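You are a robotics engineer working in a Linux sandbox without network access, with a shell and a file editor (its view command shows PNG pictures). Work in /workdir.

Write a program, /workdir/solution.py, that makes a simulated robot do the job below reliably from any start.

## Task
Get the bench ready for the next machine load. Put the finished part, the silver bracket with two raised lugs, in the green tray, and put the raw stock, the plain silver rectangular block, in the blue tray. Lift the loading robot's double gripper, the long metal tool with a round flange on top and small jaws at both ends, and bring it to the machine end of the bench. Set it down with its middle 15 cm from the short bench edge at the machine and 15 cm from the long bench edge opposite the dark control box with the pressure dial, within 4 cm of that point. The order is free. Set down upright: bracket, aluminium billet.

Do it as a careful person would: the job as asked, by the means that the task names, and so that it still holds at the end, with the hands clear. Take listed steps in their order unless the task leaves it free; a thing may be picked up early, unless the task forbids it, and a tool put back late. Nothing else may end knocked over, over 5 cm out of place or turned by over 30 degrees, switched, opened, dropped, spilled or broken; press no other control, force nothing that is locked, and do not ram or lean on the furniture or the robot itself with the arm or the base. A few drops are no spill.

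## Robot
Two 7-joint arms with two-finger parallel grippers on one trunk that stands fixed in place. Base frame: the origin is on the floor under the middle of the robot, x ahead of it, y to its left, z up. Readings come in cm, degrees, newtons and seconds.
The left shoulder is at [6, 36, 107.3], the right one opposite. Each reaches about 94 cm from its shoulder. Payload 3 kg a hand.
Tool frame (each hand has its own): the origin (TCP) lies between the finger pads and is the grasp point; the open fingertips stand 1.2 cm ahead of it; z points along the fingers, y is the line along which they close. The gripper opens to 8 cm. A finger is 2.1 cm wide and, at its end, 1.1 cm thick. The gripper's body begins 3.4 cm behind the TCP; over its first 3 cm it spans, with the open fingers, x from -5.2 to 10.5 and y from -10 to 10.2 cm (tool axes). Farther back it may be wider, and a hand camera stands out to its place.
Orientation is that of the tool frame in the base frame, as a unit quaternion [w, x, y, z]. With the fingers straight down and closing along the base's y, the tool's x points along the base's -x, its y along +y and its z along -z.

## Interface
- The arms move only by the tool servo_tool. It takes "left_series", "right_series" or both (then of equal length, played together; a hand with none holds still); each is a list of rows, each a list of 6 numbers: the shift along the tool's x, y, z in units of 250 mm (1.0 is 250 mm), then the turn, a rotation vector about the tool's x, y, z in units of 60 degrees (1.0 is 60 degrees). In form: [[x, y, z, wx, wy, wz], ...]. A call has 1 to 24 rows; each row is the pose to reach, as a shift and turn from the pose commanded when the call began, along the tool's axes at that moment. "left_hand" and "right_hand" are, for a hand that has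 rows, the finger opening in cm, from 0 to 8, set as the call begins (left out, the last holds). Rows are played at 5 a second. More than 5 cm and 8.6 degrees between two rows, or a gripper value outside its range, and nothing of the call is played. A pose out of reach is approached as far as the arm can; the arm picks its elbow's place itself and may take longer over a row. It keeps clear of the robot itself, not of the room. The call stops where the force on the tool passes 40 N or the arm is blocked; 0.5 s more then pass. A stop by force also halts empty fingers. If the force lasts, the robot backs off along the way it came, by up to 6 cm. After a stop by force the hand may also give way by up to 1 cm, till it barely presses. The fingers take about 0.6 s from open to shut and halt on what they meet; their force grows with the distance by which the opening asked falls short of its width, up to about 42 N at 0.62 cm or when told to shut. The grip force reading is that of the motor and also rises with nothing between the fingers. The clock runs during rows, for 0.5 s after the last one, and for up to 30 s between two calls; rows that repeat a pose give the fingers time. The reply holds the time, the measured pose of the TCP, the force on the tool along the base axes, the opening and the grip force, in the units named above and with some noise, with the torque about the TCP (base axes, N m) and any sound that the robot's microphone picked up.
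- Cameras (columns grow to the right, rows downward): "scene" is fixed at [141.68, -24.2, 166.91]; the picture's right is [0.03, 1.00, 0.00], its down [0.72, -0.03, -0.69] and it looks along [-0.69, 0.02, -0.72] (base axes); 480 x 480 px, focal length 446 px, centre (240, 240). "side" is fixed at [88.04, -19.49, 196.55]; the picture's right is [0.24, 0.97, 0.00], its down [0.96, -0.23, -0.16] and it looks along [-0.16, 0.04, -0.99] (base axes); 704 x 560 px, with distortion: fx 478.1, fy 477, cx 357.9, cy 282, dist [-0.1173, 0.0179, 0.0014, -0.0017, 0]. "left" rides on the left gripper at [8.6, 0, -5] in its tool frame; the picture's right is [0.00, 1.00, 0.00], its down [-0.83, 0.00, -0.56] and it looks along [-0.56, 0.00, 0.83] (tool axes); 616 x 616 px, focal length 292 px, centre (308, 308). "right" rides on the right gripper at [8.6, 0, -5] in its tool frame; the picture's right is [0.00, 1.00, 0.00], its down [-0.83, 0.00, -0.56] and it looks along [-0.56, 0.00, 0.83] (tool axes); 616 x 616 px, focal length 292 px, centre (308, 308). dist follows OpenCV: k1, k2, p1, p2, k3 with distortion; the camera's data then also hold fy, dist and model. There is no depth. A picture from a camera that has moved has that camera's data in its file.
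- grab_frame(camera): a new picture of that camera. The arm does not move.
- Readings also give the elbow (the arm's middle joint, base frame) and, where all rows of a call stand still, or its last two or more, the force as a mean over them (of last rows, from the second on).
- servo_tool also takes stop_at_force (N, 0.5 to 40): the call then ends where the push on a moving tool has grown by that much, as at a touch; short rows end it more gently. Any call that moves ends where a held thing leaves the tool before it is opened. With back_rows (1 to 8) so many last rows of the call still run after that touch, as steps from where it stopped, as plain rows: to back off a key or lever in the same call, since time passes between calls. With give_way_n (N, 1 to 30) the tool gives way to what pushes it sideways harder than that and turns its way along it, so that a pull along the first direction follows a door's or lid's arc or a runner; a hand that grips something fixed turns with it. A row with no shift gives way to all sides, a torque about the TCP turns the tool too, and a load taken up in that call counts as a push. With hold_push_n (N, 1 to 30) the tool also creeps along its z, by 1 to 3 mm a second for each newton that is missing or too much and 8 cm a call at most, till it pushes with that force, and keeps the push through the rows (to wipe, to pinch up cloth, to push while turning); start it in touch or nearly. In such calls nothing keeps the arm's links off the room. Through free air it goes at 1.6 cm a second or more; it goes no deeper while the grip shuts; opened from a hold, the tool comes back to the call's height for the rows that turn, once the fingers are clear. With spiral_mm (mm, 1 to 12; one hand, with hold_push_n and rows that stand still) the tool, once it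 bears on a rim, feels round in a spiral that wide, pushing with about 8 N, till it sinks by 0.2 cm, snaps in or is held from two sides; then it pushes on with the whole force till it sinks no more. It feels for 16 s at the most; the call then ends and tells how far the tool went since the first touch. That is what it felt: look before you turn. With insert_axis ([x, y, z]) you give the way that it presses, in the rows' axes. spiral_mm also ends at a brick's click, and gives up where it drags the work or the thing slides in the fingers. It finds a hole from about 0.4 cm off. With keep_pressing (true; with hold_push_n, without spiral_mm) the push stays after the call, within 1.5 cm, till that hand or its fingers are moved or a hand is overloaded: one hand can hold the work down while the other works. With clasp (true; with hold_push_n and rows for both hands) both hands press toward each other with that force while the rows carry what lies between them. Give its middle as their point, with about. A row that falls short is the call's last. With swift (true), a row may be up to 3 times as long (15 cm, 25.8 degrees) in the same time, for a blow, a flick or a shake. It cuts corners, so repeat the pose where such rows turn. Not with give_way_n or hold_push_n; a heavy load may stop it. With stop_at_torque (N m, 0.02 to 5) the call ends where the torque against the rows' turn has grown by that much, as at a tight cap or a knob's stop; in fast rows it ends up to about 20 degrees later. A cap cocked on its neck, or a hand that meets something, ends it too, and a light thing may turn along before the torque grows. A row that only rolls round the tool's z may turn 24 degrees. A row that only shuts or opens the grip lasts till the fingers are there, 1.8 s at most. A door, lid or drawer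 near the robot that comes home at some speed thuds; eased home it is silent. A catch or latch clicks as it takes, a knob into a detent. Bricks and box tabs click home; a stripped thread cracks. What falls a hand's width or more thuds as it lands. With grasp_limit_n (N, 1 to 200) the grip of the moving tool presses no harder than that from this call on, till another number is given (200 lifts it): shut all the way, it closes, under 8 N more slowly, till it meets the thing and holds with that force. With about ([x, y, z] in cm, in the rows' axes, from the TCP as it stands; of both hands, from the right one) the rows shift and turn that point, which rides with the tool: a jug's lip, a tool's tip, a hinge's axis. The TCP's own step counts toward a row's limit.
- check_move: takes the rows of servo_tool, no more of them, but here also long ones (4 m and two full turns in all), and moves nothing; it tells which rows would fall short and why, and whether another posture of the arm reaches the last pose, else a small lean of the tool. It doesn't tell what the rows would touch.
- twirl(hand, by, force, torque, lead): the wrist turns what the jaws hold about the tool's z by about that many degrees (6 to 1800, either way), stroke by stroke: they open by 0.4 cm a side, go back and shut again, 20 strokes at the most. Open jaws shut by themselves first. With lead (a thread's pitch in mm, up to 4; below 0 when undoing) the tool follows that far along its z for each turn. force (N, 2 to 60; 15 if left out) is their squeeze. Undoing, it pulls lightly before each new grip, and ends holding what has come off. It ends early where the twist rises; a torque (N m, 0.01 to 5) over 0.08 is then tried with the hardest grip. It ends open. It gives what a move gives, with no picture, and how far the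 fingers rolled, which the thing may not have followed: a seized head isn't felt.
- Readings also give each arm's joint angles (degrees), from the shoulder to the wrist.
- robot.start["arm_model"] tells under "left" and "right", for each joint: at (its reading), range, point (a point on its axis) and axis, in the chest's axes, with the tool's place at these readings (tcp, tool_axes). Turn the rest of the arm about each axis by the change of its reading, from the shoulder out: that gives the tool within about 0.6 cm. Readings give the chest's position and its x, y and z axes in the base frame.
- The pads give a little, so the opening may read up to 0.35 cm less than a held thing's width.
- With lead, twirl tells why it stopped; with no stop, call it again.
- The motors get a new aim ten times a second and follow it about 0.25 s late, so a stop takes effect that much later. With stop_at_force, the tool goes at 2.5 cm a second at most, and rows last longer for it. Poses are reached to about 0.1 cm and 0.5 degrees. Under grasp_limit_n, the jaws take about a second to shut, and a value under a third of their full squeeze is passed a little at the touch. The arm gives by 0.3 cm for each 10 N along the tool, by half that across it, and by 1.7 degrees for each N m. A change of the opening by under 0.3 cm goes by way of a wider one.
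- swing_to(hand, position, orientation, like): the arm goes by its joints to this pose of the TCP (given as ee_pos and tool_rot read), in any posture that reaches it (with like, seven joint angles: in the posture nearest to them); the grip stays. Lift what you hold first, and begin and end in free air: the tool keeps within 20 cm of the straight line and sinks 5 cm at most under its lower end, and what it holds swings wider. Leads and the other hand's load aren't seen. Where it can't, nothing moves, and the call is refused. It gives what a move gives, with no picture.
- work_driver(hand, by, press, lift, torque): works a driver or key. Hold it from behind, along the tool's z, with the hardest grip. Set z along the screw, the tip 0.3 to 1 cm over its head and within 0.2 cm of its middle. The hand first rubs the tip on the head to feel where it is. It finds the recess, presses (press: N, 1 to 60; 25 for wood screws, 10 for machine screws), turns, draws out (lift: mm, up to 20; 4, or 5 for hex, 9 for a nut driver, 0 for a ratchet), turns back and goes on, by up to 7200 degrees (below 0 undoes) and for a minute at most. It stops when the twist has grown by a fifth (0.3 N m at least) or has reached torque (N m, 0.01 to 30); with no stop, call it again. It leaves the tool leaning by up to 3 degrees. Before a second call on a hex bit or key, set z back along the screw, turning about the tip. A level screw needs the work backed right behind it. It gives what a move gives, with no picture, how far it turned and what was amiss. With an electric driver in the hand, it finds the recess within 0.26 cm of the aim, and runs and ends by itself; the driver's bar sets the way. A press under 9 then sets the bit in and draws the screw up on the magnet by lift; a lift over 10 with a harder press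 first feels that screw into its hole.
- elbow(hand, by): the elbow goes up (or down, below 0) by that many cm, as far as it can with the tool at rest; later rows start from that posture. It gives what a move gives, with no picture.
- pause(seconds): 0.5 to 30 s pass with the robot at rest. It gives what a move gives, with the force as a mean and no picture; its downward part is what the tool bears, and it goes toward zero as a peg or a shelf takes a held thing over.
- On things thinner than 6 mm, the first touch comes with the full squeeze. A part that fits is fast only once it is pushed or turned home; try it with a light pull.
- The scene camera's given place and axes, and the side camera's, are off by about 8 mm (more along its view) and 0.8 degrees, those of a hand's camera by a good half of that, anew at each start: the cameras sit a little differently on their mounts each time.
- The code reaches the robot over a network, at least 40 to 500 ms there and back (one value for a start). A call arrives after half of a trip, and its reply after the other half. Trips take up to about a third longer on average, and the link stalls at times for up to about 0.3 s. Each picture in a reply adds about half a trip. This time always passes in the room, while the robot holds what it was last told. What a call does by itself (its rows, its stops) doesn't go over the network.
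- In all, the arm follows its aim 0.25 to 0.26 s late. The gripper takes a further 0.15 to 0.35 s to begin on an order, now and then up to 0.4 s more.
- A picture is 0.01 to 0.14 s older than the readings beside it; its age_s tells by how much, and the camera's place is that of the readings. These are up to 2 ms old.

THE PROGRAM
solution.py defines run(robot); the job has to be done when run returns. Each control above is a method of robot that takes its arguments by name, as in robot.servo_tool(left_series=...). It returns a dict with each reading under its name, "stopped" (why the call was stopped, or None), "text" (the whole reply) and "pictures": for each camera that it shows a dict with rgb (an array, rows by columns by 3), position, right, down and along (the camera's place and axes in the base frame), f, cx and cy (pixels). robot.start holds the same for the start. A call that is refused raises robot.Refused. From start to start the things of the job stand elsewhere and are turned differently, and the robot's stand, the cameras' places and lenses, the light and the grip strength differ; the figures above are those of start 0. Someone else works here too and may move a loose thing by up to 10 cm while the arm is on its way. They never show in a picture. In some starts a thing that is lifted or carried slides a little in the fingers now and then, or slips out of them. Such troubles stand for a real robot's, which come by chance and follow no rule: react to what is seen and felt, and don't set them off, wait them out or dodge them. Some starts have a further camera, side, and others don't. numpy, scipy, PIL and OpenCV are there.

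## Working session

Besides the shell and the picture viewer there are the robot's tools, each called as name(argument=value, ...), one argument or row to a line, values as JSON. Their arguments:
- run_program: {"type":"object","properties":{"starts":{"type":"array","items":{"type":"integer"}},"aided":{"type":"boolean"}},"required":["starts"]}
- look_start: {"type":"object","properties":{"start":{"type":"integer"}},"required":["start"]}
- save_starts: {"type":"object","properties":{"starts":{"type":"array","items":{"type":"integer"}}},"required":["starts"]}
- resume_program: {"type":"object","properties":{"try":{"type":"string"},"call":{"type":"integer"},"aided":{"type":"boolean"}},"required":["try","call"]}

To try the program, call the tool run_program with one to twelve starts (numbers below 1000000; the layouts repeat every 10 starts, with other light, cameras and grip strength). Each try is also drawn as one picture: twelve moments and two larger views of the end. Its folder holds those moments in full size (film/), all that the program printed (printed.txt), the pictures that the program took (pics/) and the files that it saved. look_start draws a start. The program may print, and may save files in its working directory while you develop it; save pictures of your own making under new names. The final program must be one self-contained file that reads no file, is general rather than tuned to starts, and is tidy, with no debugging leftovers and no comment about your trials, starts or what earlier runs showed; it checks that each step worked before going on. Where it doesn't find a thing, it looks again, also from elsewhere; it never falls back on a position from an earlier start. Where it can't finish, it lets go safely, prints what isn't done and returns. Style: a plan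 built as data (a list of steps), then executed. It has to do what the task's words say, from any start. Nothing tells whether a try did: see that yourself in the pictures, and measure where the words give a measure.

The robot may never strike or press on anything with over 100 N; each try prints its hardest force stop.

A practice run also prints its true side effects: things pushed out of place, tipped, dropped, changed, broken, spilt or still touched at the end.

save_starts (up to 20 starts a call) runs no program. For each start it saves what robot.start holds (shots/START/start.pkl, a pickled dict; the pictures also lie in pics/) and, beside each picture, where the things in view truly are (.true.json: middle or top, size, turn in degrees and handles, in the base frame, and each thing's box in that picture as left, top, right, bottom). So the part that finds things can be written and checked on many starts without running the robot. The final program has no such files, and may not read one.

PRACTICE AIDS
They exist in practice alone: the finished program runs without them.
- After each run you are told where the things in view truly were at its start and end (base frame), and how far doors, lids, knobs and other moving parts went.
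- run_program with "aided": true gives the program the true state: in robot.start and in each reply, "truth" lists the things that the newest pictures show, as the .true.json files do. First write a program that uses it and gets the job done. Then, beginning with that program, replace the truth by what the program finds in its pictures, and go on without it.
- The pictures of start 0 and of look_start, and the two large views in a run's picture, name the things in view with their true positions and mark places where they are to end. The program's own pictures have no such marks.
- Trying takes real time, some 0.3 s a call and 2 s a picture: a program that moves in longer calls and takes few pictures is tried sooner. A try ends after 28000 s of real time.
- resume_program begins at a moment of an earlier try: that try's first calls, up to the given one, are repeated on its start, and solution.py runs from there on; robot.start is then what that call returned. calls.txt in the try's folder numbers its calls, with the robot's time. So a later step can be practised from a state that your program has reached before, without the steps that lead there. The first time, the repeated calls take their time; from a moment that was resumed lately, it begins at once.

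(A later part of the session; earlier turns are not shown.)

```bash
cd /workdir; cat runs/006_start30/debug.txt | cut -c1-260 | head -150; wc -l dev/*.py
```

```text
  [21] survey 9s floor 84.94 
  [42] recognise 9v 78t 20s double gripper (60.4,-28.9) yaw 71 st 0 sc 0.47 err 1.45 -0.2 [(0, 0.15), (0, 0.12), (0, 0.1)]
  [42] recognise 9v 120t 40s billet (68.8,15.9) yaw 56 st 0 sc 0.58 err 0.07 0.4 [(2, 0.23), (1, 0.25), (1, 0.2)]
  [42] recognise 9v 120t 57s bracket (62.7,9.0) yaw 171 st 0 sc 0.68 err 0.11 -0.1 [(1, 0.29), (1, 0.24), (1, 0.15)]
  [42] survey 128s floor 84.97 green tray (79.7,-15.4) yaw 93 st 0 sc 0.93 err 0.05 -0.5; blue tray (91.6,-53.8) yaw 69 st 0 sc 0.67 err 0.19 -0.6; bench corner (48.0,-75.7) yaw -0 st 0 sc 0.42; double gripper (60.4,-28.9) yaw 71 st 0 sc 0.47 err 1.46 -0.2; bi
done: look over the bench
  [44] choose 0s right w 6.2 open 8 pick [ 60.4 -28.9  88.4  70.8   0. ] put [ 63.  -60.7  88.4  70.8   0. ] cost 0.4 AtPoint
  [46] still? double gripper (60.4,-28.9) yaw 71 st 0 sc 0.50 err 1.48 -0.2
  [48] still? double gripper (60.4,-29.0) yaw 71 st 0 sc 0.37 err 1.46 -0.1
double gripper: it is not where it was; looking again
  [52] recognise 2v 17t 5s double gripper (60.4,-28.9) yaw 71 st 0 sc 0.59 err 1.45 -0.1 [(0, 0.2), (0, 0.12), (0, 0.12)]
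  [53] choose 0s right w 6.2 open 8 pick [ 60.4 -28.9  88.4  70.9   0. ] put [ 63.  -60.7  88.4  70.9   0. ] cost 0.2 AtPoint
  [55] still? double gripper (60.4,-28.9) yaw 71 st 0 sc 0.50 err 1.48 -0.1
  [57] still? double gripper (60.4,-28.9) yaw 71 st 0 sc 0.34 err 1.46 -0.1
double gripper: it is not where it was; looking again
  [61] recognise 2v 17t 4s double gripper (60.4,-28.9) yaw 71 st 0 sc 0.61 err 1.45 -0.1 [(0, 0.18), (0, 0.13), (0, 0.15)]
  [62] choose 0s right w 6.2 open 8 pick [ 60.4 -28.9  88.4  70.9   0. ] put [ 63.  -60.7  88.4  70.9   0. ] cost 0.2 AtPoint
  [64] still? double gripper (60.4,-28.9) yaw 71 st 0 sc 0.47 err 1.47 -0.1
  [66] still? double gripper (60.4,-28.9) yaw 71 st 0 sc 0.35 err 1.46 -0.0
double gripper: it is not where it was; looking again
  [70] recognise 2v 17t 5s double gripper (60.4,-28.9) yaw 71 st 0 sc 0.60 err 1.45 -0.0 [(0, 0.2), (0, 0.13), (0, 0.14)]
  [71] choose 0s right w 6.2 open 8 pick [ 60.4 -28.9  88.4  71.    0. ] put [ 63.  -60.7  88.4  71.    0. ] cost 0.2 AtPoint
  [73] still? double gripper (60.4,-28.9) yaw 71 st 0 sc 0.52 err 1.48 -0.1
  [75] still? double gripper (60.4,-29.0) yaw 71 st 0 sc 0.35 err 1.48 -0.1
double gripper: it is not where it was; looking again
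  [79] recognise 2v 17t 5s double gripper (60.4,-28.9) yaw 71 st 0 sc 0.57 err 1.45 -0.0 [(0, 0.2), (0, 0.13), (0, 0.11)]
  [80] choose 0s right w 6.2 open 8 pick [ 60.4 -28.9  88.4  71.    0. ] put [ 63.  -60.7  88.4  71.    0. ] cost 0.2 AtPoint
  [82] still? double gripper (60.4,-28.9) yaw 71 st 0 sc 0.50 err 1.46 -0.1
  [84] still? double gripper (60.4,-28.9) yaw 71 st 0 sc 0.35 err 1.45 -0.0
double gripper: it is not where it was; looking again
  [88] recognise 2v 17t 5s double gripper (60.4,-28.9) yaw 71 st 0 sc 0.60 err 1.45 -0.1 [(0, 0.19), (0, 0.14), (0, 0.12)]
  [89] choose 0s right w 6.2 open 8 pick [ 60.4 -28.9  88.4  70.9   0. ] put [ 63.  -60.7  88.4  70.9   0. ] cost 0.2 AtPoint
  [91] still? double gripper (60.4,-28.9) yaw 71 st 0 sc 0.49 err 1.47 -0.2
  [93] still? double gripper (60.4,-28.9) yaw 71 st 0 sc 0.36 err 1.46 0.0
double gripper: it is not where it was; looking again
  [97] recognise 2v 17t 6s double gripper (60.4,-28.9) yaw 71 st 0 sc 0.58 err 1.45 -0.1 [(0, 0.19), (0, 0.15), (0, 0.11)]
  [98] choose 0s right w 6.2 open 8 pick [ 60.4 -28.9  88.4  70.9   0. ] put [ 63.  -60.7  88.4  70.9   0. ] cost 0.2 AtPoint
  [100] still? double gripper (60.4,-28.9) yaw 71 st 0 sc 0.50 err 1.48 -0.2
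  [102] still? double gripper (60.4,-28.9) yaw 71 st 0 sc 0.36 err 1.47 -0.0
double gripper: it is not where it was; looking again
  [106] recognise 2v 17t 6s double gripper (60.4,-28.9) yaw 71 st 0 sc 0.59 err 1.45 -0.1 [(0, 0.22), (0, 0.13), (0, 0.12)]
  [107] choose 0s right w 6.2 open 8 pick [ 60.4 -28.9  88.4  70.9   0. ] put [ 63.  -60.7  88.4  70.9   0. ] cost 0.2 AtPoint
  [109] still? double gripper (60.4,-28.9) yaw 71 st 0 sc 0.48 err 1.47 -0.1
  [111] still? double gripper (60.4,-28.9) yaw 71 st 0 sc 0.35 err 1.46 -0.0
double gripper: it is not where it was; looking again
  [115] recognise 2v 17t 6s double gripper (60.4,-28.9) yaw 71 st 0 sc 0.62 err 1.46 -0.0 [(0, 0.21), (0, 0.13), (0, 0.12)]
  [116] choose 0s right w 6.2 open 8 pick [ 60.4 -28.9  88.4  71.    0. ] put [ 63.  -60.7  88.4  71.    0. ] cost 0.2 AtPoint
  [118] still? double gripper (60.4,-28.9) yaw 71 st 0 sc 0.51 err 1.48 -0.0
  [120] still? double gripper (60.4,-29.0) yaw 71 st 0 sc 0.35 err 1.49 -0.1
double gripper: it is not where it was; looking again
  [124] recognise 2v 17t 5s double gripper (60.4,-28.9) yaw 71 st 0 sc 0.61 err 1.44 0.0 [(0, 0.21), (0, 0.12), (0, 0.12)]
  [125] choose 0s right w 6.2 open 8 pick [ 60.4 -28.9  88.4  71.    0. ] put [ 63.  -60.7  88.4  71.    0. ] cost 0.2 AtPoint
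  [127] still? double gripper (60.4,-28.9) yaw 71 st 0 sc 0.49 err 1.48 -0.1
  [129] still? double gripper (60.4,-28.9) yaw 71 st 0 sc 0.37 err 1.46 -0.1
double gripper: it is not where it was; looking again
  [133] recognise 2v 17t 5s double gripper (60.4,-28.9) yaw 71 st 0 sc 0.57 err 1.44 -0.1 [(0, 0.2), (0, 0.13), (0, 0.15)]
  [134] choose 0s right w 6.2 open 8 pick [ 60.4 -28.9  88.4  70.9   0. ] put [ 63.  -60.7  88.4  70.9   0. ] cost 0.2 AtPoint
  [136] still? double gripper (60.4,-28.9) yaw 71 st 0 sc 0.50 err 1.47 -0.1
  [138] still? double gripper (60.4,-28.9) yaw 71 st 0 sc 0.36 err 1.48 -0.1
double gripper: it is not where it was; looking again
  [142] recognise 2v 17t 5s double gripper (60.4,-28.9) yaw 71 st 0 sc 0.61 err 1.47 -0.1 [(0, 0.13), (0, 0.12), (0, 0.11)]
  [143] choose 0s right w 6.2 open 8 pick [ 60.4 -28.9  88.4  70.9   0. ] put [ 63.  -60.7  88.4  70.9   0. ] cost 0.2 AtPoint
  [145] still? double gripper (60.4,-28.9) yaw 71 st 0 sc 0.50 err 1.49 -0.2
  [147] still? double gripper (60.4,-28.9) yaw 71 st 0 sc 0.35 err 1.48 -0.0
double gripper: it is not where it was; looking again
NOT DONE: bring the double gripper to its place
  [148] choose 3s right w 0.8 open 3.8 pick [62.7  9.  87.2 -9.1  0. ] put [ 79.7 -15.4  87.6  -9.1   0. ] cost 0.4 InTray
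  [150] still? bracket (62.6,9.0) yaw 171 st 0 sc 0.62 err 0.08 -0.1
  [152] still? bracket (62.7,9.0) yaw 171 st 0 sc 0.67 err 0.11 -0.1
    [155] t=361.1 right [62.61, 8.95, 87.27] gap 0.7 F [-1.0, -0.3, 0.5] None
      truth clamped bracket [79.8, -15.6, 92.1] yaw -99.0 tilt 0
    [160] t=376.2 right [79.69, -15.4, 87.68] gap 0.7 F [0.4, -0.7, 1.0] stopped in row 15 (right hand): the force on the tool changed by as much as was asked; the commanded pose now lies on the row's line, as far along as the tool got
      truth clamped bracket [79.7, -15.4, 87.2] yaw -99.0 tilt 0
  [164] recognise 1v 4t 1s bracket (79.7,-15.3) yaw 171 st 0 sc 0.67 err 0.10 0.2 [(1, 0.27), (1, 0.2), (1, 0.19)]
done: bring the bracket to its place
  [165] choose 1s right w 2.2 open 5.2 pick [ 68.8  16.   87.8  56.5 -25. ] put [ 88.9 -52.8  88.2  -3.5 -25. ] cost 2.8 InTray
  [167] still? billet (68.7,15.9) yaw 56 st 0 sc 0.64 err 0.05 0.1
  [169] still? billet (68.8,16.0) yaw 56 st 0 sc 0.72 err 0.11 0.1
    [172] t=398.9 right [68.82, 16.05, 87.79] gap 2.15 F [-0.7, 0.5, -0.1] None
    [174] t=401.7 right [68.75, 16.07, 93.64] gap 0.0 F [-0.8, -0.1, -0.2] stopped in row 1 (right hand): the held thing left the tool; the commanded pose is now the measured one
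billet: stopped in row 1 (right hand): the held thing left the tool; the commanded pose is now the measured one; looking again
  [179] recognise 2v 11t 4s billet (68.8,16.0) yaw 56 st 0 sc 0.76 err 0.13 -0.4 [(2, 0.32), (0, 0.29), (0, 0.28)]
  [181] choose 1s right w 2.2 open 5.2 pick [ 68.9  16.1  87.8  55.6 -25. ] put [ 88.9 -52.8  88.2  -4.4 -25. ] cost 2.8 InTray
  [183] still? billet (68.9,16.1) yaw 56 st 0 sc 0.64 err 0.24 -0.1
  [185] still? billet (68.8,16.1) yaw 56 st 0 sc 0.73 err 0.09 0.1
    [188] t=438.0 right [68.77, 16.09, 87.74] gap 2.18 F [0.1, 0.4, 1.0] None
    [190] t=442.4 right [73.1, 1.37, 93.52] gap 0.01 F [1.3, -2.1, -1.8] stopped in row 9 (right hand): the held thing left the tool; the commanded pose is now the measured one
billet: stopped in row 9 (right hand): the held thing left the tool; the commanded pose is now the measured one; looking again
      truth aluminium billet [68.1, 6.7, 86.1] yaw 80.0 tilt 90
  [194] recognise 2v 21t 7s billet (68.1,6.7) yaw 80 st 1 sc 0.63 err 0.02 -0.2 [(1, 0.37), (0, 0.35), (1, 0.25)]
  [195] choose 1s right w 5.0 open 8.0 pick [ 67.4   6.8  86.8 -10.2 -25. ] put [ 60.6  -0.3  88.  -25.2  54. ] cost 9.5 OnFreeBench
  [197] still? billet (68.1,6.8) yaw 260 st 1 sc 0.68 err 0.08 0.2
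  [199] still? billet (68.1,6.8) yaw 261 st 1 sc 0.75 err 0.08 0.6
    [202] t=470.5 right [67.4, 6.89, 86.79] gap 4.98 F [0.1, -0.5, 0.4] None
    [207] t=485.6 right [60.6, -0.22, 88.01] gap 4.96 F [-0.3, -0.3, 0.0] stopped in row 15 (right hand): the force on the tool changed by as much as was asked; the commanded pose now lies on the row's line, as far along as the tool got
      truth aluminium billet [60.5, -0.1, 87.0] yaw 66.0 tilt 180
  [211] recognise 1v 1t 1s billet (60.5,-0.0) yaw 66 st 0 sc 0.66 err 0.09 -0.5 [(2, 0.31), (1, 0.2), (2, 0.17)]
  [212] choose 1s right w 2.2 open 5.2 pick [ 60.5   0.1  87.8  65.5 -25. ] put [ 88.9 -52.8  88.2  -9.5 -25. ] cost 3.2 InTray
  [214] still? billet (60.5,-0.0) yaw 66 st 0 sc 0.64 err 0.08 -0.2
  [216] still? billet (60.5,-0.0) yaw 66 st 0 sc 0.75 err 0.09 -0.1
    [219] t=509.9 right [60.62, 0.03, 87.67] gap 2.17 F [0.9, -0.1, 0.7] None
      truth aluminium billet [88.6, -52.8, 91.4] yaw -10.0 tilt 178
    [225] t=528.2 right [88.95, -52.74, 89.27] gap 2.16 F [0.7, -0.1, 0.8] stopped in row 7 (right hand): the force on the tool changed by as much as was asked; the commanded pose now lies on the row's line, as far along as the tool got
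      truth aluminium billet [88.7, -52.7, 87.4] yaw -9.0 tilt 180
  [229] recognise 1v 5t 1s billet (88.8,-52.6) yaw 171 st 0 sc 0.68 err 0.09 0.2 [(1, 0.22), (0, 0.24), (2, 0.24)]
done: bring the billet to its place
  [233] recognise 2v 19t 6s double gripper (60.4,-28.9) yaw 71 st 0 sc 0.58 err 1.47 -0.1 [(0, 0.2), (0, 0.16), (0, 0.16)]
  [234] choose 0s right w 6.2 open 8 pick [ 60.4 -28.9  88.4  70.9   0. ] put [ 63.  -60.7  88.4  70.9   0. ] cost 0.6 AtPoint
  [236] still? double gripper (60.4,-28.9) yaw 71 st 0 sc 0.49 err 1.48 -0.1
  [238] still? double gripper (60.4,-29.0) yaw 71 st 0 sc 0.37 err 1.46 -0.1
double gripper: it is not where it was; looking again
  [242] recognise 2v 17t 6s double gripper (60.4,-28.9) yaw 71 st 0 sc 0.59 err 1.47 -0.1 [(0, 0.21), (0, 0.13), (0, 0.12)]
  [243] choose 0s right w 6.2 open 8 pick [ 60.4 -28.9  88.4  70.9   0. ] put [ 63.  -60.7  88.4  70.9   0. ] cost 0.2 AtPoint
  [245] still? double gripper (60.4,-28.9) yaw 71 st 0 sc 0.50 err 1.48 -0.1
  [247] still? double gripper (60.4,-28.9) yaw 71 st 0 sc 0.35 err 1.47 -0.0
double gripper: it is not where it was; looking again
  [251] recognise 2v 17t 6s double gripper (60.4,-28.9) yaw 71 st 0 sc 0.59 err 1.46 -0.0 [(0, 0.21), (0, 0.18), (0, 0.16)]
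  [252] choose 0s right w 6.2 open 8 pick [ 60.4 -28.9  88.4  71.    0. ] put [ 63.  -60.7  88.4  71.    0. ] cost 0.2 AtPoint
  [254] still? double gripper (60.4,-28.9) yaw 71 st 0 sc 0.51 err 1.46 -0.1
  [256] still? double gripper (60.4,-28.9) yaw 71 st 0 sc 0.35 err 1.48 -0.0
double gripper: it is not where it was; looking again
  [260] recognise 2v 17t 4s double gripper (60.4,-28.9) yaw 71 st 0 sc 0.61 err 1.46 -0.1 [(0, 0.22), (0, 0.19), (0, 0.15)]
  [261] choose 0s right w 6.2 open 8 pick [ 60.4 -28.9  88.4  70.9   0. ] put [ 63.  -60.7  88.4  70.9   0. ] cost 0.2 AtPoint
  [263] still? double gripper (60.4,-28.9) yaw 71 st 0 sc 0.49 err 1.45 -0.1
  [265] still? double gripper (60.4,-28.9) yaw 71 st 0 sc 0.36 err 1.45 -0.0
double gripper: it is not where it was; looking again
  [269] recognise 2v 17t 5s double gripper (60.4,-28.9) yaw 71 st 0 sc 0.61 err 1.45 -0.1 [(0, 0.21), (0, 0.14), (0, 0.14)]
  [270] choose 0s right w 6.2 open 8 pick [ 60.4 -28.9  88.4  70.9   0. ] put [ 63.  -60.7  88.4  70.9   0. ] cost 0.2 AtPoint
  [272] still? double gripper (60.4,-28.9) yaw 71 st 0 sc 0.47 err 1.48 -0.2
  [274] still? double gripper (60.4,-28.9) yaw 71 st 0 sc 0.35 err 1.47 -0.1
double gripper: it is not where it was; looking again
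  [278] recognise 2v 17t 6s double gripper (60.4,-28.9) yaw 71 st 0 sc 0.61 err 1.45 0.0 [(0, 0.22), (0, 0.13), (0, 0.17)]
  [279] choose 0s right w 6.2 open 8 pick [ 60.4 -28.9  88.4  71.    0. ] put [ 63.  -60.7  88.4  71.    0. ] cost 0.2 AtPoint
  [281] still? double gripper (60.4,-28.9) yaw 71 st 0 sc 0.48 err 1.48 -0.1
  [283] still? double gripper (60.4,-28.9) yaw 71 st 0 sc 0.36 err 1.46 -0.1
double gripper: it is not where it was; looking again
  [287] recognise 2v 17t 5s double gripper (60.4,-28.9) yaw 71 st 0 sc 0.58 err 1.45 -0.1 [(0, 0.22), (0, 0.14), (0, 0.13)]
  [288] choose 0s right w 6.2 open 8 pick [ 60.4 -28.9  88.4  70.9   0. ] put [ 63.  -60.7  88.4  70.9   0. ] cost 0.2 AtPoint
  [290] still? double gripper (60.4,-28.9) yaw 71 st 0 sc 0.52 err 1.48 -0.2
  [292] still? double gripper (60.4,-28.9) yaw 71 st 0 sc 0.35 err 1.45 -0.0
double gripper: it is not where it was; looking again
  [296] recognise 2v 17t 5s double gripper (60.4,-28.9) yaw 71 st 0 sc 0.59 err 1.46 -0.1 [(0, 0.21), (0, 0.18), (0, 0.13)]
  [297] choose 0s right w 6.2 open 8 pick [ 60.4 -28.9  88.4  70.9   0. ] put [ 63.  -60.7  88.4  70.9   0. ] cost 0.2 AtPoint
  [299] still? double gripper (60.4,-28.9) yaw 71 st 0 sc 0.51 err 1.49 -0.2
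  [301] still? double gripper (60.4,-28.9) yaw 71 st 0 sc 0.35 err 1.46 0.0
double gripper: it is not where it was; looking again
  [305] recognise 2v 17t 7s double gripper (60.4,-28.9) yaw 71 st 0 sc 0.61 err 1.46 0.0 [(0, 0.19), (0, 0.18), (0, 0.13)]
  [306] choose 0s right w 6.2 open 8 pick [ 60.4 -28.9  88.4  71.    0. ] put [ 63.  -60.7  88.4  71.    0. ] cost 0.2 AtPoint
  [308] still? double gripper (60.4,-28.9) yaw 71 st 0 sc 0.49 err 1.48 -0.2
  [310] still? double gripper (60.4,-28.9) yaw 71 st 0 sc 0.37 err 1.48 -0.1
   40 dev/base.py
   42 dev/cal0.py
   65 dev/debug.py
   12 dev/look1.py
   63 dev/p1_geometry.py
  117 dev/p2_shapes.py
  318 dev/p3_vision.py
  154 dev/p4_arm.py
  227 dev/p5_plan.py
  346 dev/p6_job.py
   11 dev/t1.py
   43 dev/t2.py
   24 dev/t3.py
   35 dev/tools.py
 1497 total
```

```bash
cd /workdir; cat dev/p1_geometry.py dev/p2_shapes.py dev/p3_vision.py
```

```text
"""Ready the loading bench: the double gripper to the machine end, two parts into their trays.

The things are found by fitting box models of them to the edges in the hand cameras' pictures.
Lengths are in cm and angles in degrees, in the robot's base frame unless said otherwise.
"""
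import itertools
from dataclasses import dataclass, replace
from functools import cached_property, lru_cache

import cv2
import numpy as np
from scipy.optimize import least_squares
from scipy.spatial.transform import Rotation

UP = np.array([0.0, 0.0, 1.0])
WORKSPACE = ((30.0, 115.0), (-90.0, 75.0))
TILE = 6.0
MOUNT_STIFFNESS = 5.0
CAMERA, CAMERA_AXIS = np.array([8.6, 0, -5]), np.array([-0.563, 0, 0.826])
SURE = 0.42
SAFE_HEIGHT = 12.0
LIFT = 5.0
RELEASE = 2.2
ATTEMPTS = 12


# ---------------------------------------------------------------- geometry

def turn(axis, angle):
    """The matrix of a turn about the x, y or z axis (0, 1, 2)."""
    c, s = np.cos(np.radians(angle)), np.sin(np.radians(angle))
    a, b = (axis + 1) % 3, (axis + 2) % 3
    matrix = np.eye(3)
    matrix[a, a], matrix[a, b], matrix[b, a], matrix[b, b] = c, -s, s, c
    return matrix


def heading(vector):
    return np.degrees(np.arctan2(vector[1], vector[0]))


def wrap(angle, period=360):
    return (angle + period / 2) % period - period / 2


def unit(vectors):
    return vectors / (np.linalg.norm(vectors, axis=-1, keepdims=True) + 1e-9)


def box(x, y, z):
    """A box from its three spans; a single number is a size centred on zero."""
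    return np.array([(-s / 2, s / 2) if np.isscalar(s) else sorted(s) for s in (x, y, z)]).T


def corners(solid):
    return np.array(list(itertools.product(*solid.T)))


def grid(xs, ys, z=0.0):
    """Points of a level grid, indexed [x, y]."""
    return np.stack(np.broadcast_arrays(np.asarray(xs)[:, None], np.asarray(ys), z), -1)


# ---------------------------------------------------------------- what the things look like

@dataclass(frozen=True)
class Grip:
    """The fingers close along this axis of a thing, on this width, their tips this high up it."""
    axis: int
    width: float
    tips: float
    cost: float = 0.0


class Shape:
    """A thing as boxes: x along its length, z up, the origin in the middle of its foot.

    Marks are further edge points and extras further solids that show no straight edges.
    Falls are the turns (axis, angle) that lead from upright to its other stances.
    """

    def __init__(self, name, boxes, spacing, marks=(), extras=(), grips=(), falls=(),
                 outline_only=False, colour=None):
        self.name, self.spacing, self.grips = name, spacing, grips
        self.outline_only, self.colour = outline_only, colour
        self.boxes = np.reshape(boxes, (-1, 2, 3))
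        self.solids = list(boxes) + list(extras)
        self.hull = np.vstack([corners(solid) for solid in self.solids])
        self.stances = [np.eye(3)] + [turn(*fall) for fall in falls]
        samples = [sample for solid in boxes for sample in self._edges(solid, spacing)] + list(marks)
        self.points, self.tangents, *self.faces = np.array(samples, float).transpose(1, 0, 2)

    @staticmethod
    def _edges(solid, spacing):
        """Points along a box's edges, each with its direction and its two faces' normals."""
        axes = np.eye(3)
        for along, i, j in itertools.product(range(3), (0, 1), (0, 1)):
            a, b = (along + 1) % 3, (along + 2) % 3
            stops = np.linspace(*solid[:, along], int(np.ptp(solid[:, along]) / spacing) + 1)
            for stop in (stops[1:] + stops[:-1]) / 2:
                point = axes[along] * stop + axes[a] * solid[i, a] + axes[b] * solid[j, b]
                yield point, axes[along], axes[a] * (2 * i - 1), axes[b] * (2 * j - 1)

    def showing(self, eye):
        """Which edge points an eye sees."""
        rays = eye - self.points
        first, second = ((rays * face).sum(1) > 0 for face in self.faces)
        if self.outline_only:
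            return first ^ second
        walls = self.boxes + np.array([[0.03], [-0.03]])
        hits = (walls[:, :, None] - self.points) / (rays + 1e-9)
        enter, leave = hits.min(1).max(-1), hits.max(1).min(-1)
        return (first | second) & ~((enter < leave) & (leave > 0)).any(0)


@dataclass(frozen=True)
class Pose:
    """A thing at rest on a level floor, in one of its stances (0 is upright)."""
    shape: Shape
    x: float
    y: float
    yaw: float
    floor: float
    stance: int = 0
    score: float = 0.0

    @property
    def xy(self):
        return np.array([self.x, self.y])

    @cached_property
    def axes(self):
        return turn(2, self.yaw) @ self.shape.stances[self.stance]

    @cached_property
    def origin(self):
        hull = self.shape.hull @ self.axes.T
        middle = self.axes[:, 2] * self.shape.hull[:, 2].max() / 2
        return np.array([self.x - middle[0], self.y - middle[1], self.floor - hull[:, 2].min()])

    def to_base(self, points):
        return points @ self.axes.T + self.origin

    def to_own(self, points):
        return (points - self.origin) @ self.axes

    def nudged(self, x=0.0, y=0.0, yaw=0.0, floor=0.0):
        return replace(self, x=self.x + x, y=self.y + y, yaw=self.yaw + yaw,
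                       floor=self.floor + floor)


BILLET = Shape(
    "billet", [box(5.0, 2.2, (0, 4.0))], spacing=0.4,
    grips=(Grip(1, 2.2, 1.3), Grip(0, 5.0, 1.3, cost=2)), falls=((0, 90), (1, 90)))
BRACKET = Shape(
    "bracket",
    [box(6.6, 2.4, (0, 0.6)), box(5.6, 0.8, (0.6, 2.95))]
    + [box((1.9 * end, 2.9 * end), 1.4, (3.2, 3.6)) for end in (-1, 1)], spacing=0.4,
    grips=(Grip(1, 0.8, 1.0), Grip(0, 5.8, 1.7, cost=6)), falls=((0, 99.5),))
DOUBLE_GRIPPER = Shape(
    "double gripper",
    [box(11.5, 6.2, (2.6, 3.5))]
    + [box((2.4 * end, 7.8 * end), 4.2, (0, 2.6)) for end in (-1, 1)]
    + [box((9.1 * end, 11.0 * end), (0.95 * side, 1.8 * side), (0.7, 1.9))
       for end in (-1, 1) for side in (-1, 1)],
    spacing=0.7, extras=[box(13.0, 12.0, (0, 2.6)), box(4, 4, (3.5, 4.6))],
    marks=[(turn(2, angle) @ (radius, 0, 4.6), turn(2, angle)[:, 1], UP, UP)
           for radius, step in ((2.0, 20), (1.05, 40)) for angle in range(0, 360, step)],
    grips=(Grip(1, 6.2, 2.2),))
TRAY = box(16.4, 19.4, (0, 2.35))
TRAY_INSIDE = box(15.8, 18.8, (0, 0.4))
GREEN_TRAY = Shape("green tray", [TRAY], spacing=0.8, outline_only=True, colour="green")
BLUE_TRAY = Shape("blue tray", [TRAY], spacing=0.8, outline_only=True, colour="blue")
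BENCH_CORNER = Shape(
    "bench corner", [], spacing=1.5, extras=[box(0, 0, 0)], outline_only=True,
    marks=[((0, y, 0), (0, 1, 0), UP, (-1, 0, 0)) for y in np.arange(1, 120, 1.5)]
    + [((x, 0, 0), (1, 0, 0), UP, (0, -1, 0)) for x in np.arange(1, 40, 1.5)])
TRAYS, THINGS = (GREEN_TRAY, BLUE_TRAY), (DOUBLE_GRIPPER, BILLET, BRACKET)


# ---------------------------------------------------------------- pictures

def hand_solids(gap):
    """The hand in its tool frame: body, mounting block and camera, then the fingers."""
    half = gap / 2
    return [box(4.8, 20.4, (-8, -3.4)), box((-5.2, -2.4), 4, (-8, -3.4)),
            box((6.8, 10.5), 4.4, (-8, -3.8))] + [
        box(width, (side * (half + inner), side * (half + outer)), span) for side in (-1, 1)
        for width, inner, outer, span in ((2.1, 0, 1.1, (-0.4, 1.2)), (2.4, 0.2, 1.9, (-1.8, -0.4)),
                                          (2.8, 0.8, 2.6, (-3.4, -1.8)))]


class View:
    """One picture, with its edges and the correction of its camera's mount."""

    BINS = 12

    def __init__(self, picture, mount, hidden=()):
        self.rgb, self.mount = np.asarray(picture["rgb"]), mount
        self.given_axes = np.array([picture["right"], picture["down"], picture["along"]]).T
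        self.given_eye = np.array(picture["position"], float)
        self.focus = np.array([picture["f"], picture.get("fy", picture["f"])])
        self.centre = np.array([picture["cx"], picture["cy"]]) - 0.5
        if np.any(picture.get("dist")):
            lens = np.vstack([np.c_[np.diag(self.focus), self.centre], UP])
            self.rgb = cv2.undistort(self.rgb, lens, np.array(picture["dist"], float))
        blocked = np.zeros(self.rgb.shape[:2], np.uint8)
        for points in hidden:
            cv2.fillConvexPoly(blocked, self.outline(points), 1)
        blocked = cv2.dilate(blocked, np.ones((3, 3)), iterations=14 * bool(len(hidden)))
        self.clear = np.pad(blocked[2:-2, 2:-2] == 0, 2)

    @property
    def eye(self):
        return self.given_eye + self.given_axes @ self.mount[:3]

    def project(self, points):
        x, y, z = np.radians(self.mount[3:])
        local = (points - self.eye) @ (self.given_axes @ [[1, -z, y], [z, 1, -x], [-y, x, 1]])
        return local[..., :2] / np.maximum(local[..., 2:], 0.3) * self.focus + self.centre

    def outline(self, points):
        return cv2.convexHull(np.round(self.project(points)).astype(np.int32))

    def pixel(self, points):
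        """Row and column of each point; those out of view fall on the picture's border."""
        uv = np.clip(self.project(points) + 0.5, 0, np.array(self.clear.shape[::-1]) - 1).astype(int)
        return uv[..., 1], uv[..., 0]

    def normals(self, points, tangents):
        along = unit(self.project(points + 0.1 * tangents) - self.project(points))
        return along[..., ::-1] * (1, -1)

    def pixel_size(self, point):
        return np.linalg.norm(point - self.eye) / self.focus[0]

    def edges_of(self, pose):
        """The edge points of a thing's model that this view should show, in the thing's frame."""
        shape = pose.shape
        shown = shape.showing(pose.to_own(self.eye)) & self.clear[self.pixel(pose.to_base(shape.points))]
        points = shape.points[shown]
        return points, self.normals(pose.to_base(points), shape.tangents[shown] @ pose.axes.T)

    @cached_property
    def tints(self):
        """Masks of the green, the blue and the light grey pixels."""
        hue, saturation, value = cv2.split(cv2.cvtColor(cv2.blur(self.rgb, (3, 3)), cv2.COLOR_RGB2HSV))
        vivid = (saturation > 75) & (value > 30)
        grey = (saturation < 60) & (value > 75)
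        edges = np.zeros(grey.shape, np.uint8)
        edges[tuple(self.edgels[0].T[::-1])] = 255
        edgy = (cv2.blur(edges, (21, 21)) > 10) & (cv2.blur(grey * np.uint8(255), (21, 21)) > 60)
        return {"green": vivid & (hue > 45) & (hue < 88), "blue": vivid & (hue > 98) & (hue < 125),
                "grey": grey, "edgy": edgy, "bare": grey & (cv2.blur(edges, (9, 9)) < 15)}

    @cached_property
    def slopes(self):
        """The brightness gradient at sharp edges; that of soft shadows is left out."""
        light = np.log(cv2.cvtColor(self.rgb, cv2.COLOR_RGB2GRAY).astype(np.float32) + 40)
        fine, broad = (np.dstack([cv2.Sobel(cv2.GaussianBlur(light, (0, 0), blur), -1, *order) / 8
                                  for order in ((1, 0), (0, 1))]) for blur in (0.8, 3.5))
        normal, size = unit(fine), np.linalg.norm(fine, axis=2)
        sharp = np.clip(size - np.maximum((broad * normal).sum(2), 0), 0, None)
        noise = max(np.percentile(size[self.clear], 20), 0.0013)
        return (normal * (sharp * self.clear / noise)[..., None]).astype(np.float32)

    def cross_sections(self, points, normals, reach):
        """How strong an edge that runs the model's way is, at steps across each model edge."""
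        steps = np.arange(-reach, reach + 0.1, 0.5)
        along = normals[:, ::-1] * (1, -1)
        uv = self.project(points)[:, None] + normals[:, None] * steps[:, None]
        slopes = np.mean([cv2.remap(self.slopes, (uv + shift * along[:, None]).astype(np.float32),
                                    None, cv2.INTER_LINEAR) for shift in (-1.5, 0, 1.5)], 0)
        across, aslant = (abs((slopes * way[:, None]).sum(2)) for way in (normals, along))
        strength = np.clip(across - 1.5 * aslant, 0, None)
        peak = (strength[:, 1:-1] >= strength[:, :-2]) & (strength[:, 1:-1] > strength[:, 2:])
        return steps[1:-1], strength[:, 1:-1] * peak

    @cached_property
    def edgels(self):
        size = np.linalg.norm(self.slopes, axis=2)
        steep = cv2.split((self.slopes * 30).clip(-20000, 20000).astype(np.int16))
        ridges = cv2.Canny(*steep, 90, 180, L2gradient=True) > 0
        rows, columns = np.nonzero(ridges & (size > 0.15 * cv2.dilate(size, np.ones((11, 11)))))
        return np.c_[columns, rows], self.slopes[rows, columns]

    def bin_of(self, normals):
        return np.round(heading(np.moveaxis(normals, -1, 0)) * self.BINS / 180).astype(int) % self.BINS

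    def nearness(self, floor):
        """Per edge direction: how much nearer each pixel is to an edge than its surroundings."""
        if not hasattr(self, "_nearness"):
            spread = 0.3 * self.focus[0] / max(1.1 * (self.eye[2] - floor), 12)
            uv, normals = self.edgels
            layers = []
            for k in range(self.BINS):
                u, v = uv[abs(wrap(heading(normals.T) - k * 180 / self.BINS, 180)) < 15].astype(int).T
                empty = np.ones(self.clear.shape, np.uint8)
                empty[v, u] = 0
                near = np.exp(-0.5 * (cv2.distanceTransform(empty, cv2.DIST_L2, 3).clip(0, 40) / spread) ** 2)
                layers.append((near - cv2.blur(near, (int(10 * spread) | 1,) * 2)) * self.clear)
            self._nearness = np.array(layers, np.float16)
        return self._nearness


# ---------------------------------------------------------------- fitting models to pictures

def pull(pose, view, reach):
    """Model points, the edge pixels near them and the normals along which they should meet."""
    points, normals = view.edges_of(pose)
    if len(points) < 8:
        return points[:0], normals[:0], normals[:0]
    steps, strength = view.cross_sections(pose.to_base(points), normals, reach)
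    offsets = steps[(strength * np.exp(-1.5 * (steps / reach) ** 2)).argmax(1)]
    targets = view.project(pose.to_base(points)) + normals * offsets[:, None]
    good = strength.max(1) > 4
    return points[good], targets[good], normals[good]


def align(sightings, reaches, mounts=()):
    """Fit each (pose, views) to the edges; given the cameras' mounts, fit them and the floor too."""
    shared = 6 * len(mounts) + 1 if len(mounts) else 0
    pairs = [(k, view) for k, (_, views) in enumerate(sightings) for view in views]

    def apply(values):
        for k, mount in enumerate(mounts):
            mount[:] = values[1 + 6 * k:7 + 6 * k]
        return [pose.nudged(*shift, values[0] if shared else 0.0)
                for (pose, _), shift in zip(sightings, values[shared:].reshape(-1, 3))]

    def residuals(values):
        poses = apply(values)
        errors = np.concatenate([((view.project(poses[k].to_base(points)) - targets) * normals).sum(1)
                                 for (k, view), (points, targets, normals) in zip(pairs, pulls)])
        damped = np.sign(errors) * reach / 3 * np.sqrt(np.log1p((errors * 3 / reach) ** 2))
        return np.concatenate([damped, MOUNT_STIFFNESS * values[1:shared], 0.1 * values])

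    values = np.concatenate([np.zeros(min(shared, 1)), *mounts, np.zeros(3 * len(sightings))])
    for reach in reaches:
        poses = apply(values)
        pulls = [pull(poses[k], view, reach) for k, view in pairs]
        values = least_squares(residuals, values, max_nfev=4).x
    return apply(values)


def fitted(pose, views, reaches=(5, 3)):
    pose, = align([(pose, views)], reaches)
    return replace(pose, score=agreement(pose, views))


def agreement(pose, views):
    """How far the model's edges lie on edges in the pictures, and explain the edges there."""
    shape = pose.shape
    found, expected, explained, present = 0.0, 0.1 * len(shape.points), 0.0, 1.0
    for view in views:
        points, normals = view.edges_of(pose)
        if len(points) < 8:
            continue
        points, size = pose.to_base(points), view.pixel_size(pose.origin)
        weight, slack = min(0.12 / size, 1.0) ** 2, 0.8 + 0.08 / size
        steps, strength = view.cross_sections(points, normals, slack + 1)
        found += weight * sureness(strength[:, abs(steps) <= slack].max(1), 4).sum()
        expected += weight * len(points)
        area, drawn = np.zeros((2,) + view.clear.shape, np.uint8)
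        cv2.fillConvexPoly(area, view.outline(pose.to_base(shape.points)), 1)
        along = normals[:, ::-1] * (1, -1) * shape.spacing / size / 2
        strokes = view.project(points)[:, None] + np.stack([along, -along], 1)
        cv2.polylines(drawn, np.round(strokes).astype(np.int32), False, 1, int(2 * slack))
        (columns, rows), slopes = view.edgels[0].T, np.linalg.norm(view.edgels[1], axis=1)
        within = cv2.dilate(area, np.ones((7, 7)))[rows, columns] * sureness(slopes, 12) * size
        explained += weight * within @ drawn[rows, columns]
        present += weight * within.sum()
    return found / expected * (1.0 if shape.outline_only else np.sqrt(explained / present))


def sureness(strength, half):
    return strength ** 2 / (strength ** 2 + half ** 2)


def alike(a, b, distance, angle):
    return (a.stance == b.stance and np.linalg.norm(a.xy - b.xy) < distance
            and abs(wrap(a.yaw - b.yaw, 180)) < angle)


def best_few(poses, count, distance, angle):
    """The best-scoring poses that differ from each other."""
    kept = []
    for pose in sorted(poses, key=lambda pose: -pose.score):
        if len(kept) < count and not any(alike(pose, other, distance, angle) for other in kept):
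            kept.append(pose)
    return kept


def tint_map(views, tint, points):
    """The share of the views in which each point has this tint, and how many views show it."""
    looks = [(view.tints[tint][at] & view.clear[at], view.clear[at])
             for view in views for at in [view.pixel(points)]]
    tinted, seen = np.sum(looks, 0, dtype=np.float32)
    return tinted / np.maximum(seen, 1), seen


def workspace(cell, height):
    return grid(*(np.arange(*span, cell) for span in WORKSPACE), height)


def bench_height(views):
    """Roughly the bench's height: the level at which the views agree on the coloured things."""
    def accord(height):
        votes = np.array([np.prod(tint_map(views, tint, workspace(1.0, height)), 0)
                          for tint in ("green", "blue")])
        return (votes * (votes - 1)).sum() / (votes.sum() + 1)
    return max(np.arange(65.0, 105.0), key=accord) - 1.0


def find_tray(shape, views, floor):
    """The tray-sized patch of the tray's colour with none of that colour around it."""
    points, offsets = workspace(0.5, floor + 1.2), grid(*[np.arange(-16, 16.1, 0.5)] * 2)
    tinted, seen = tint_map(views, shape.colour, points)
    evidence = np.where(seen > 0, 2 * tinted - 1, 0)
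    candidates = []
    for yaw in range(0, 180, 6):
        beyond = (abs(offsets @ turn(2, yaw)) - TRAY[1])[..., :2].max(-1)
        inside, around = beyond < 0, (beyond > 0.6) & (beyond < 2.2)
        score = (cv2.filter2D(evidence, -1, inside / inside.sum(), borderType=cv2.BORDER_CONSTANT)
                 - cv2.filter2D(tinted ** 4, -1, 2 * around / around.sum()))
        x, y, _ = points.reshape(-1, 3)[score.argmax()]
        candidates.append(Pose(shape, x, y, yaw, floor, score=score.max()))
    best = max(candidates, key=lambda pose: pose.score)
    return best if best.score > 0.4 else None


def find_corner(views, floor, inside):
    """The bench's corner at the machine end, found outward from a point on the bench."""
    def border(start, along, span, outward):
        steps = np.arange(0, 70, 0.25)
        points = start + steps[:, None, None] * outward + np.arange(*span, 2)[:, None] * along
        support, seen = np.zeros((2,) + points.shape[:2])
        for view in views:
            at = view.pixel(points)
            support += view.nearness(floor)[(view.bin_of(view.normals(points, along)), *at)]
            seen += view.clear[at]
        line = support.sum(1) / (seen.sum(1) + 0.5 * points.shape[1])
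        bare = tint_map(views, "bare", points)[0].mean(1)
        scores = [line[k] * bare[k - 16:k - 4].mean() - 0.5 * line[max(k - 40, 0):k - 4].max()
                  for k in range(16, len(steps))]
        return max(scores), start + steps[16 + np.argmax(scores)] * outward

    start = np.array([*inside, floor])
    long_score, on_edge, yaw = max(
        ((*border(start, turn(2, yaw)[:, 1], (-10, 60), -turn(2, yaw)[:, 0]), yaw)
         for yaw in np.arange(-12.0, 12.1)), key=lambda trial: trial[0])
    axes = turn(2, yaw)
    short_score, corner = border(on_edge, axes[:, 0], (1, 40), -axes[:, 1])
    score = min(long_score, short_score)
    return Pose(BENCH_CORNER, *corner[:2], yaw, floor, score=score) if score > 0.1 else None


def search(shape, views, tiles, stances):
    """The best pose of a metal thing for each stance and yaw in each tile (x, y, floor)."""
    step = 0.6 if shape is DOUBLE_GRIPPER else 0.4
    shifts = grid(*[np.arange(step - TILE, TILE, 2 * step) / 2] * 2)
    candidates = []
    for tile, stance in itertools.product(np.array(tiles), stances):
        nearest = sorted((view for view in views if view.clear[view.pixel(tile)]),
                         key=lambda view: view.pixel_size(tile))[:3]
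        period = 180 if stance == 0 or shape is BILLET else 360
        for yaw in range(0, period, 6 if shape is DOUBLE_GRIPPER else 12):
            pose = Pose(shape, *tile[:2], yaw, tile[2], stance)
            total, count = np.zeros(shifts.shape[:2]), 0.2 * len(shape.points)
            for view in nearest:
                points, normals = view.edges_of(pose)
                at = view.pixel(pose.to_base(points) + shifts[:, :, None])
                near = view.nearness(tile[2])[(view.bin_of(normals), *at)].sum(-1, dtype=float)
                total += (near + cv2.dilate(near, np.ones((3, 3)))) / 2
                count += len(points)
            x, y, _ = shifts.reshape(-1, 3)[total.argmax()]
            candidates.append(replace(pose.nudged(x, y), score=total.max() / count))
    return candidates


def loneliness(pose, views):
    """1 for a thing with bare bench all around it, less amid other things."""
    hull = pose.shape.hull @ pose.shape.stances[pose.stance].T
    radii = np.ptp(hull, axis=0) / 2 + 3.0
    ring = np.array([turn(2, angle)[:, 0] * radii for angle in range(0, 360, 10)])
    bare, _ = tint_map(views, "bare", ring @ turn(2, pose.yaw).T + (*pose.xy, pose.floor))
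    return 0.4 + 0.6 * (bare > 0.3).mean()


def busy_tiles(views, floor, least):
    """Middles of the tiles in which most views show so many cm² of something grey with edges."""
    points = workspace(1.0, floor + 2)
    busy, seen = tint_map(views, "edgy", points)
    marks = points[(busy > 0.6) & (seen >= min(2, len(views)))][:, :2]
    tiles, counts = np.unique(np.round(marks / TILE) * TILE, axis=0, return_counts=True)
    return tiles[counts >= least]
```

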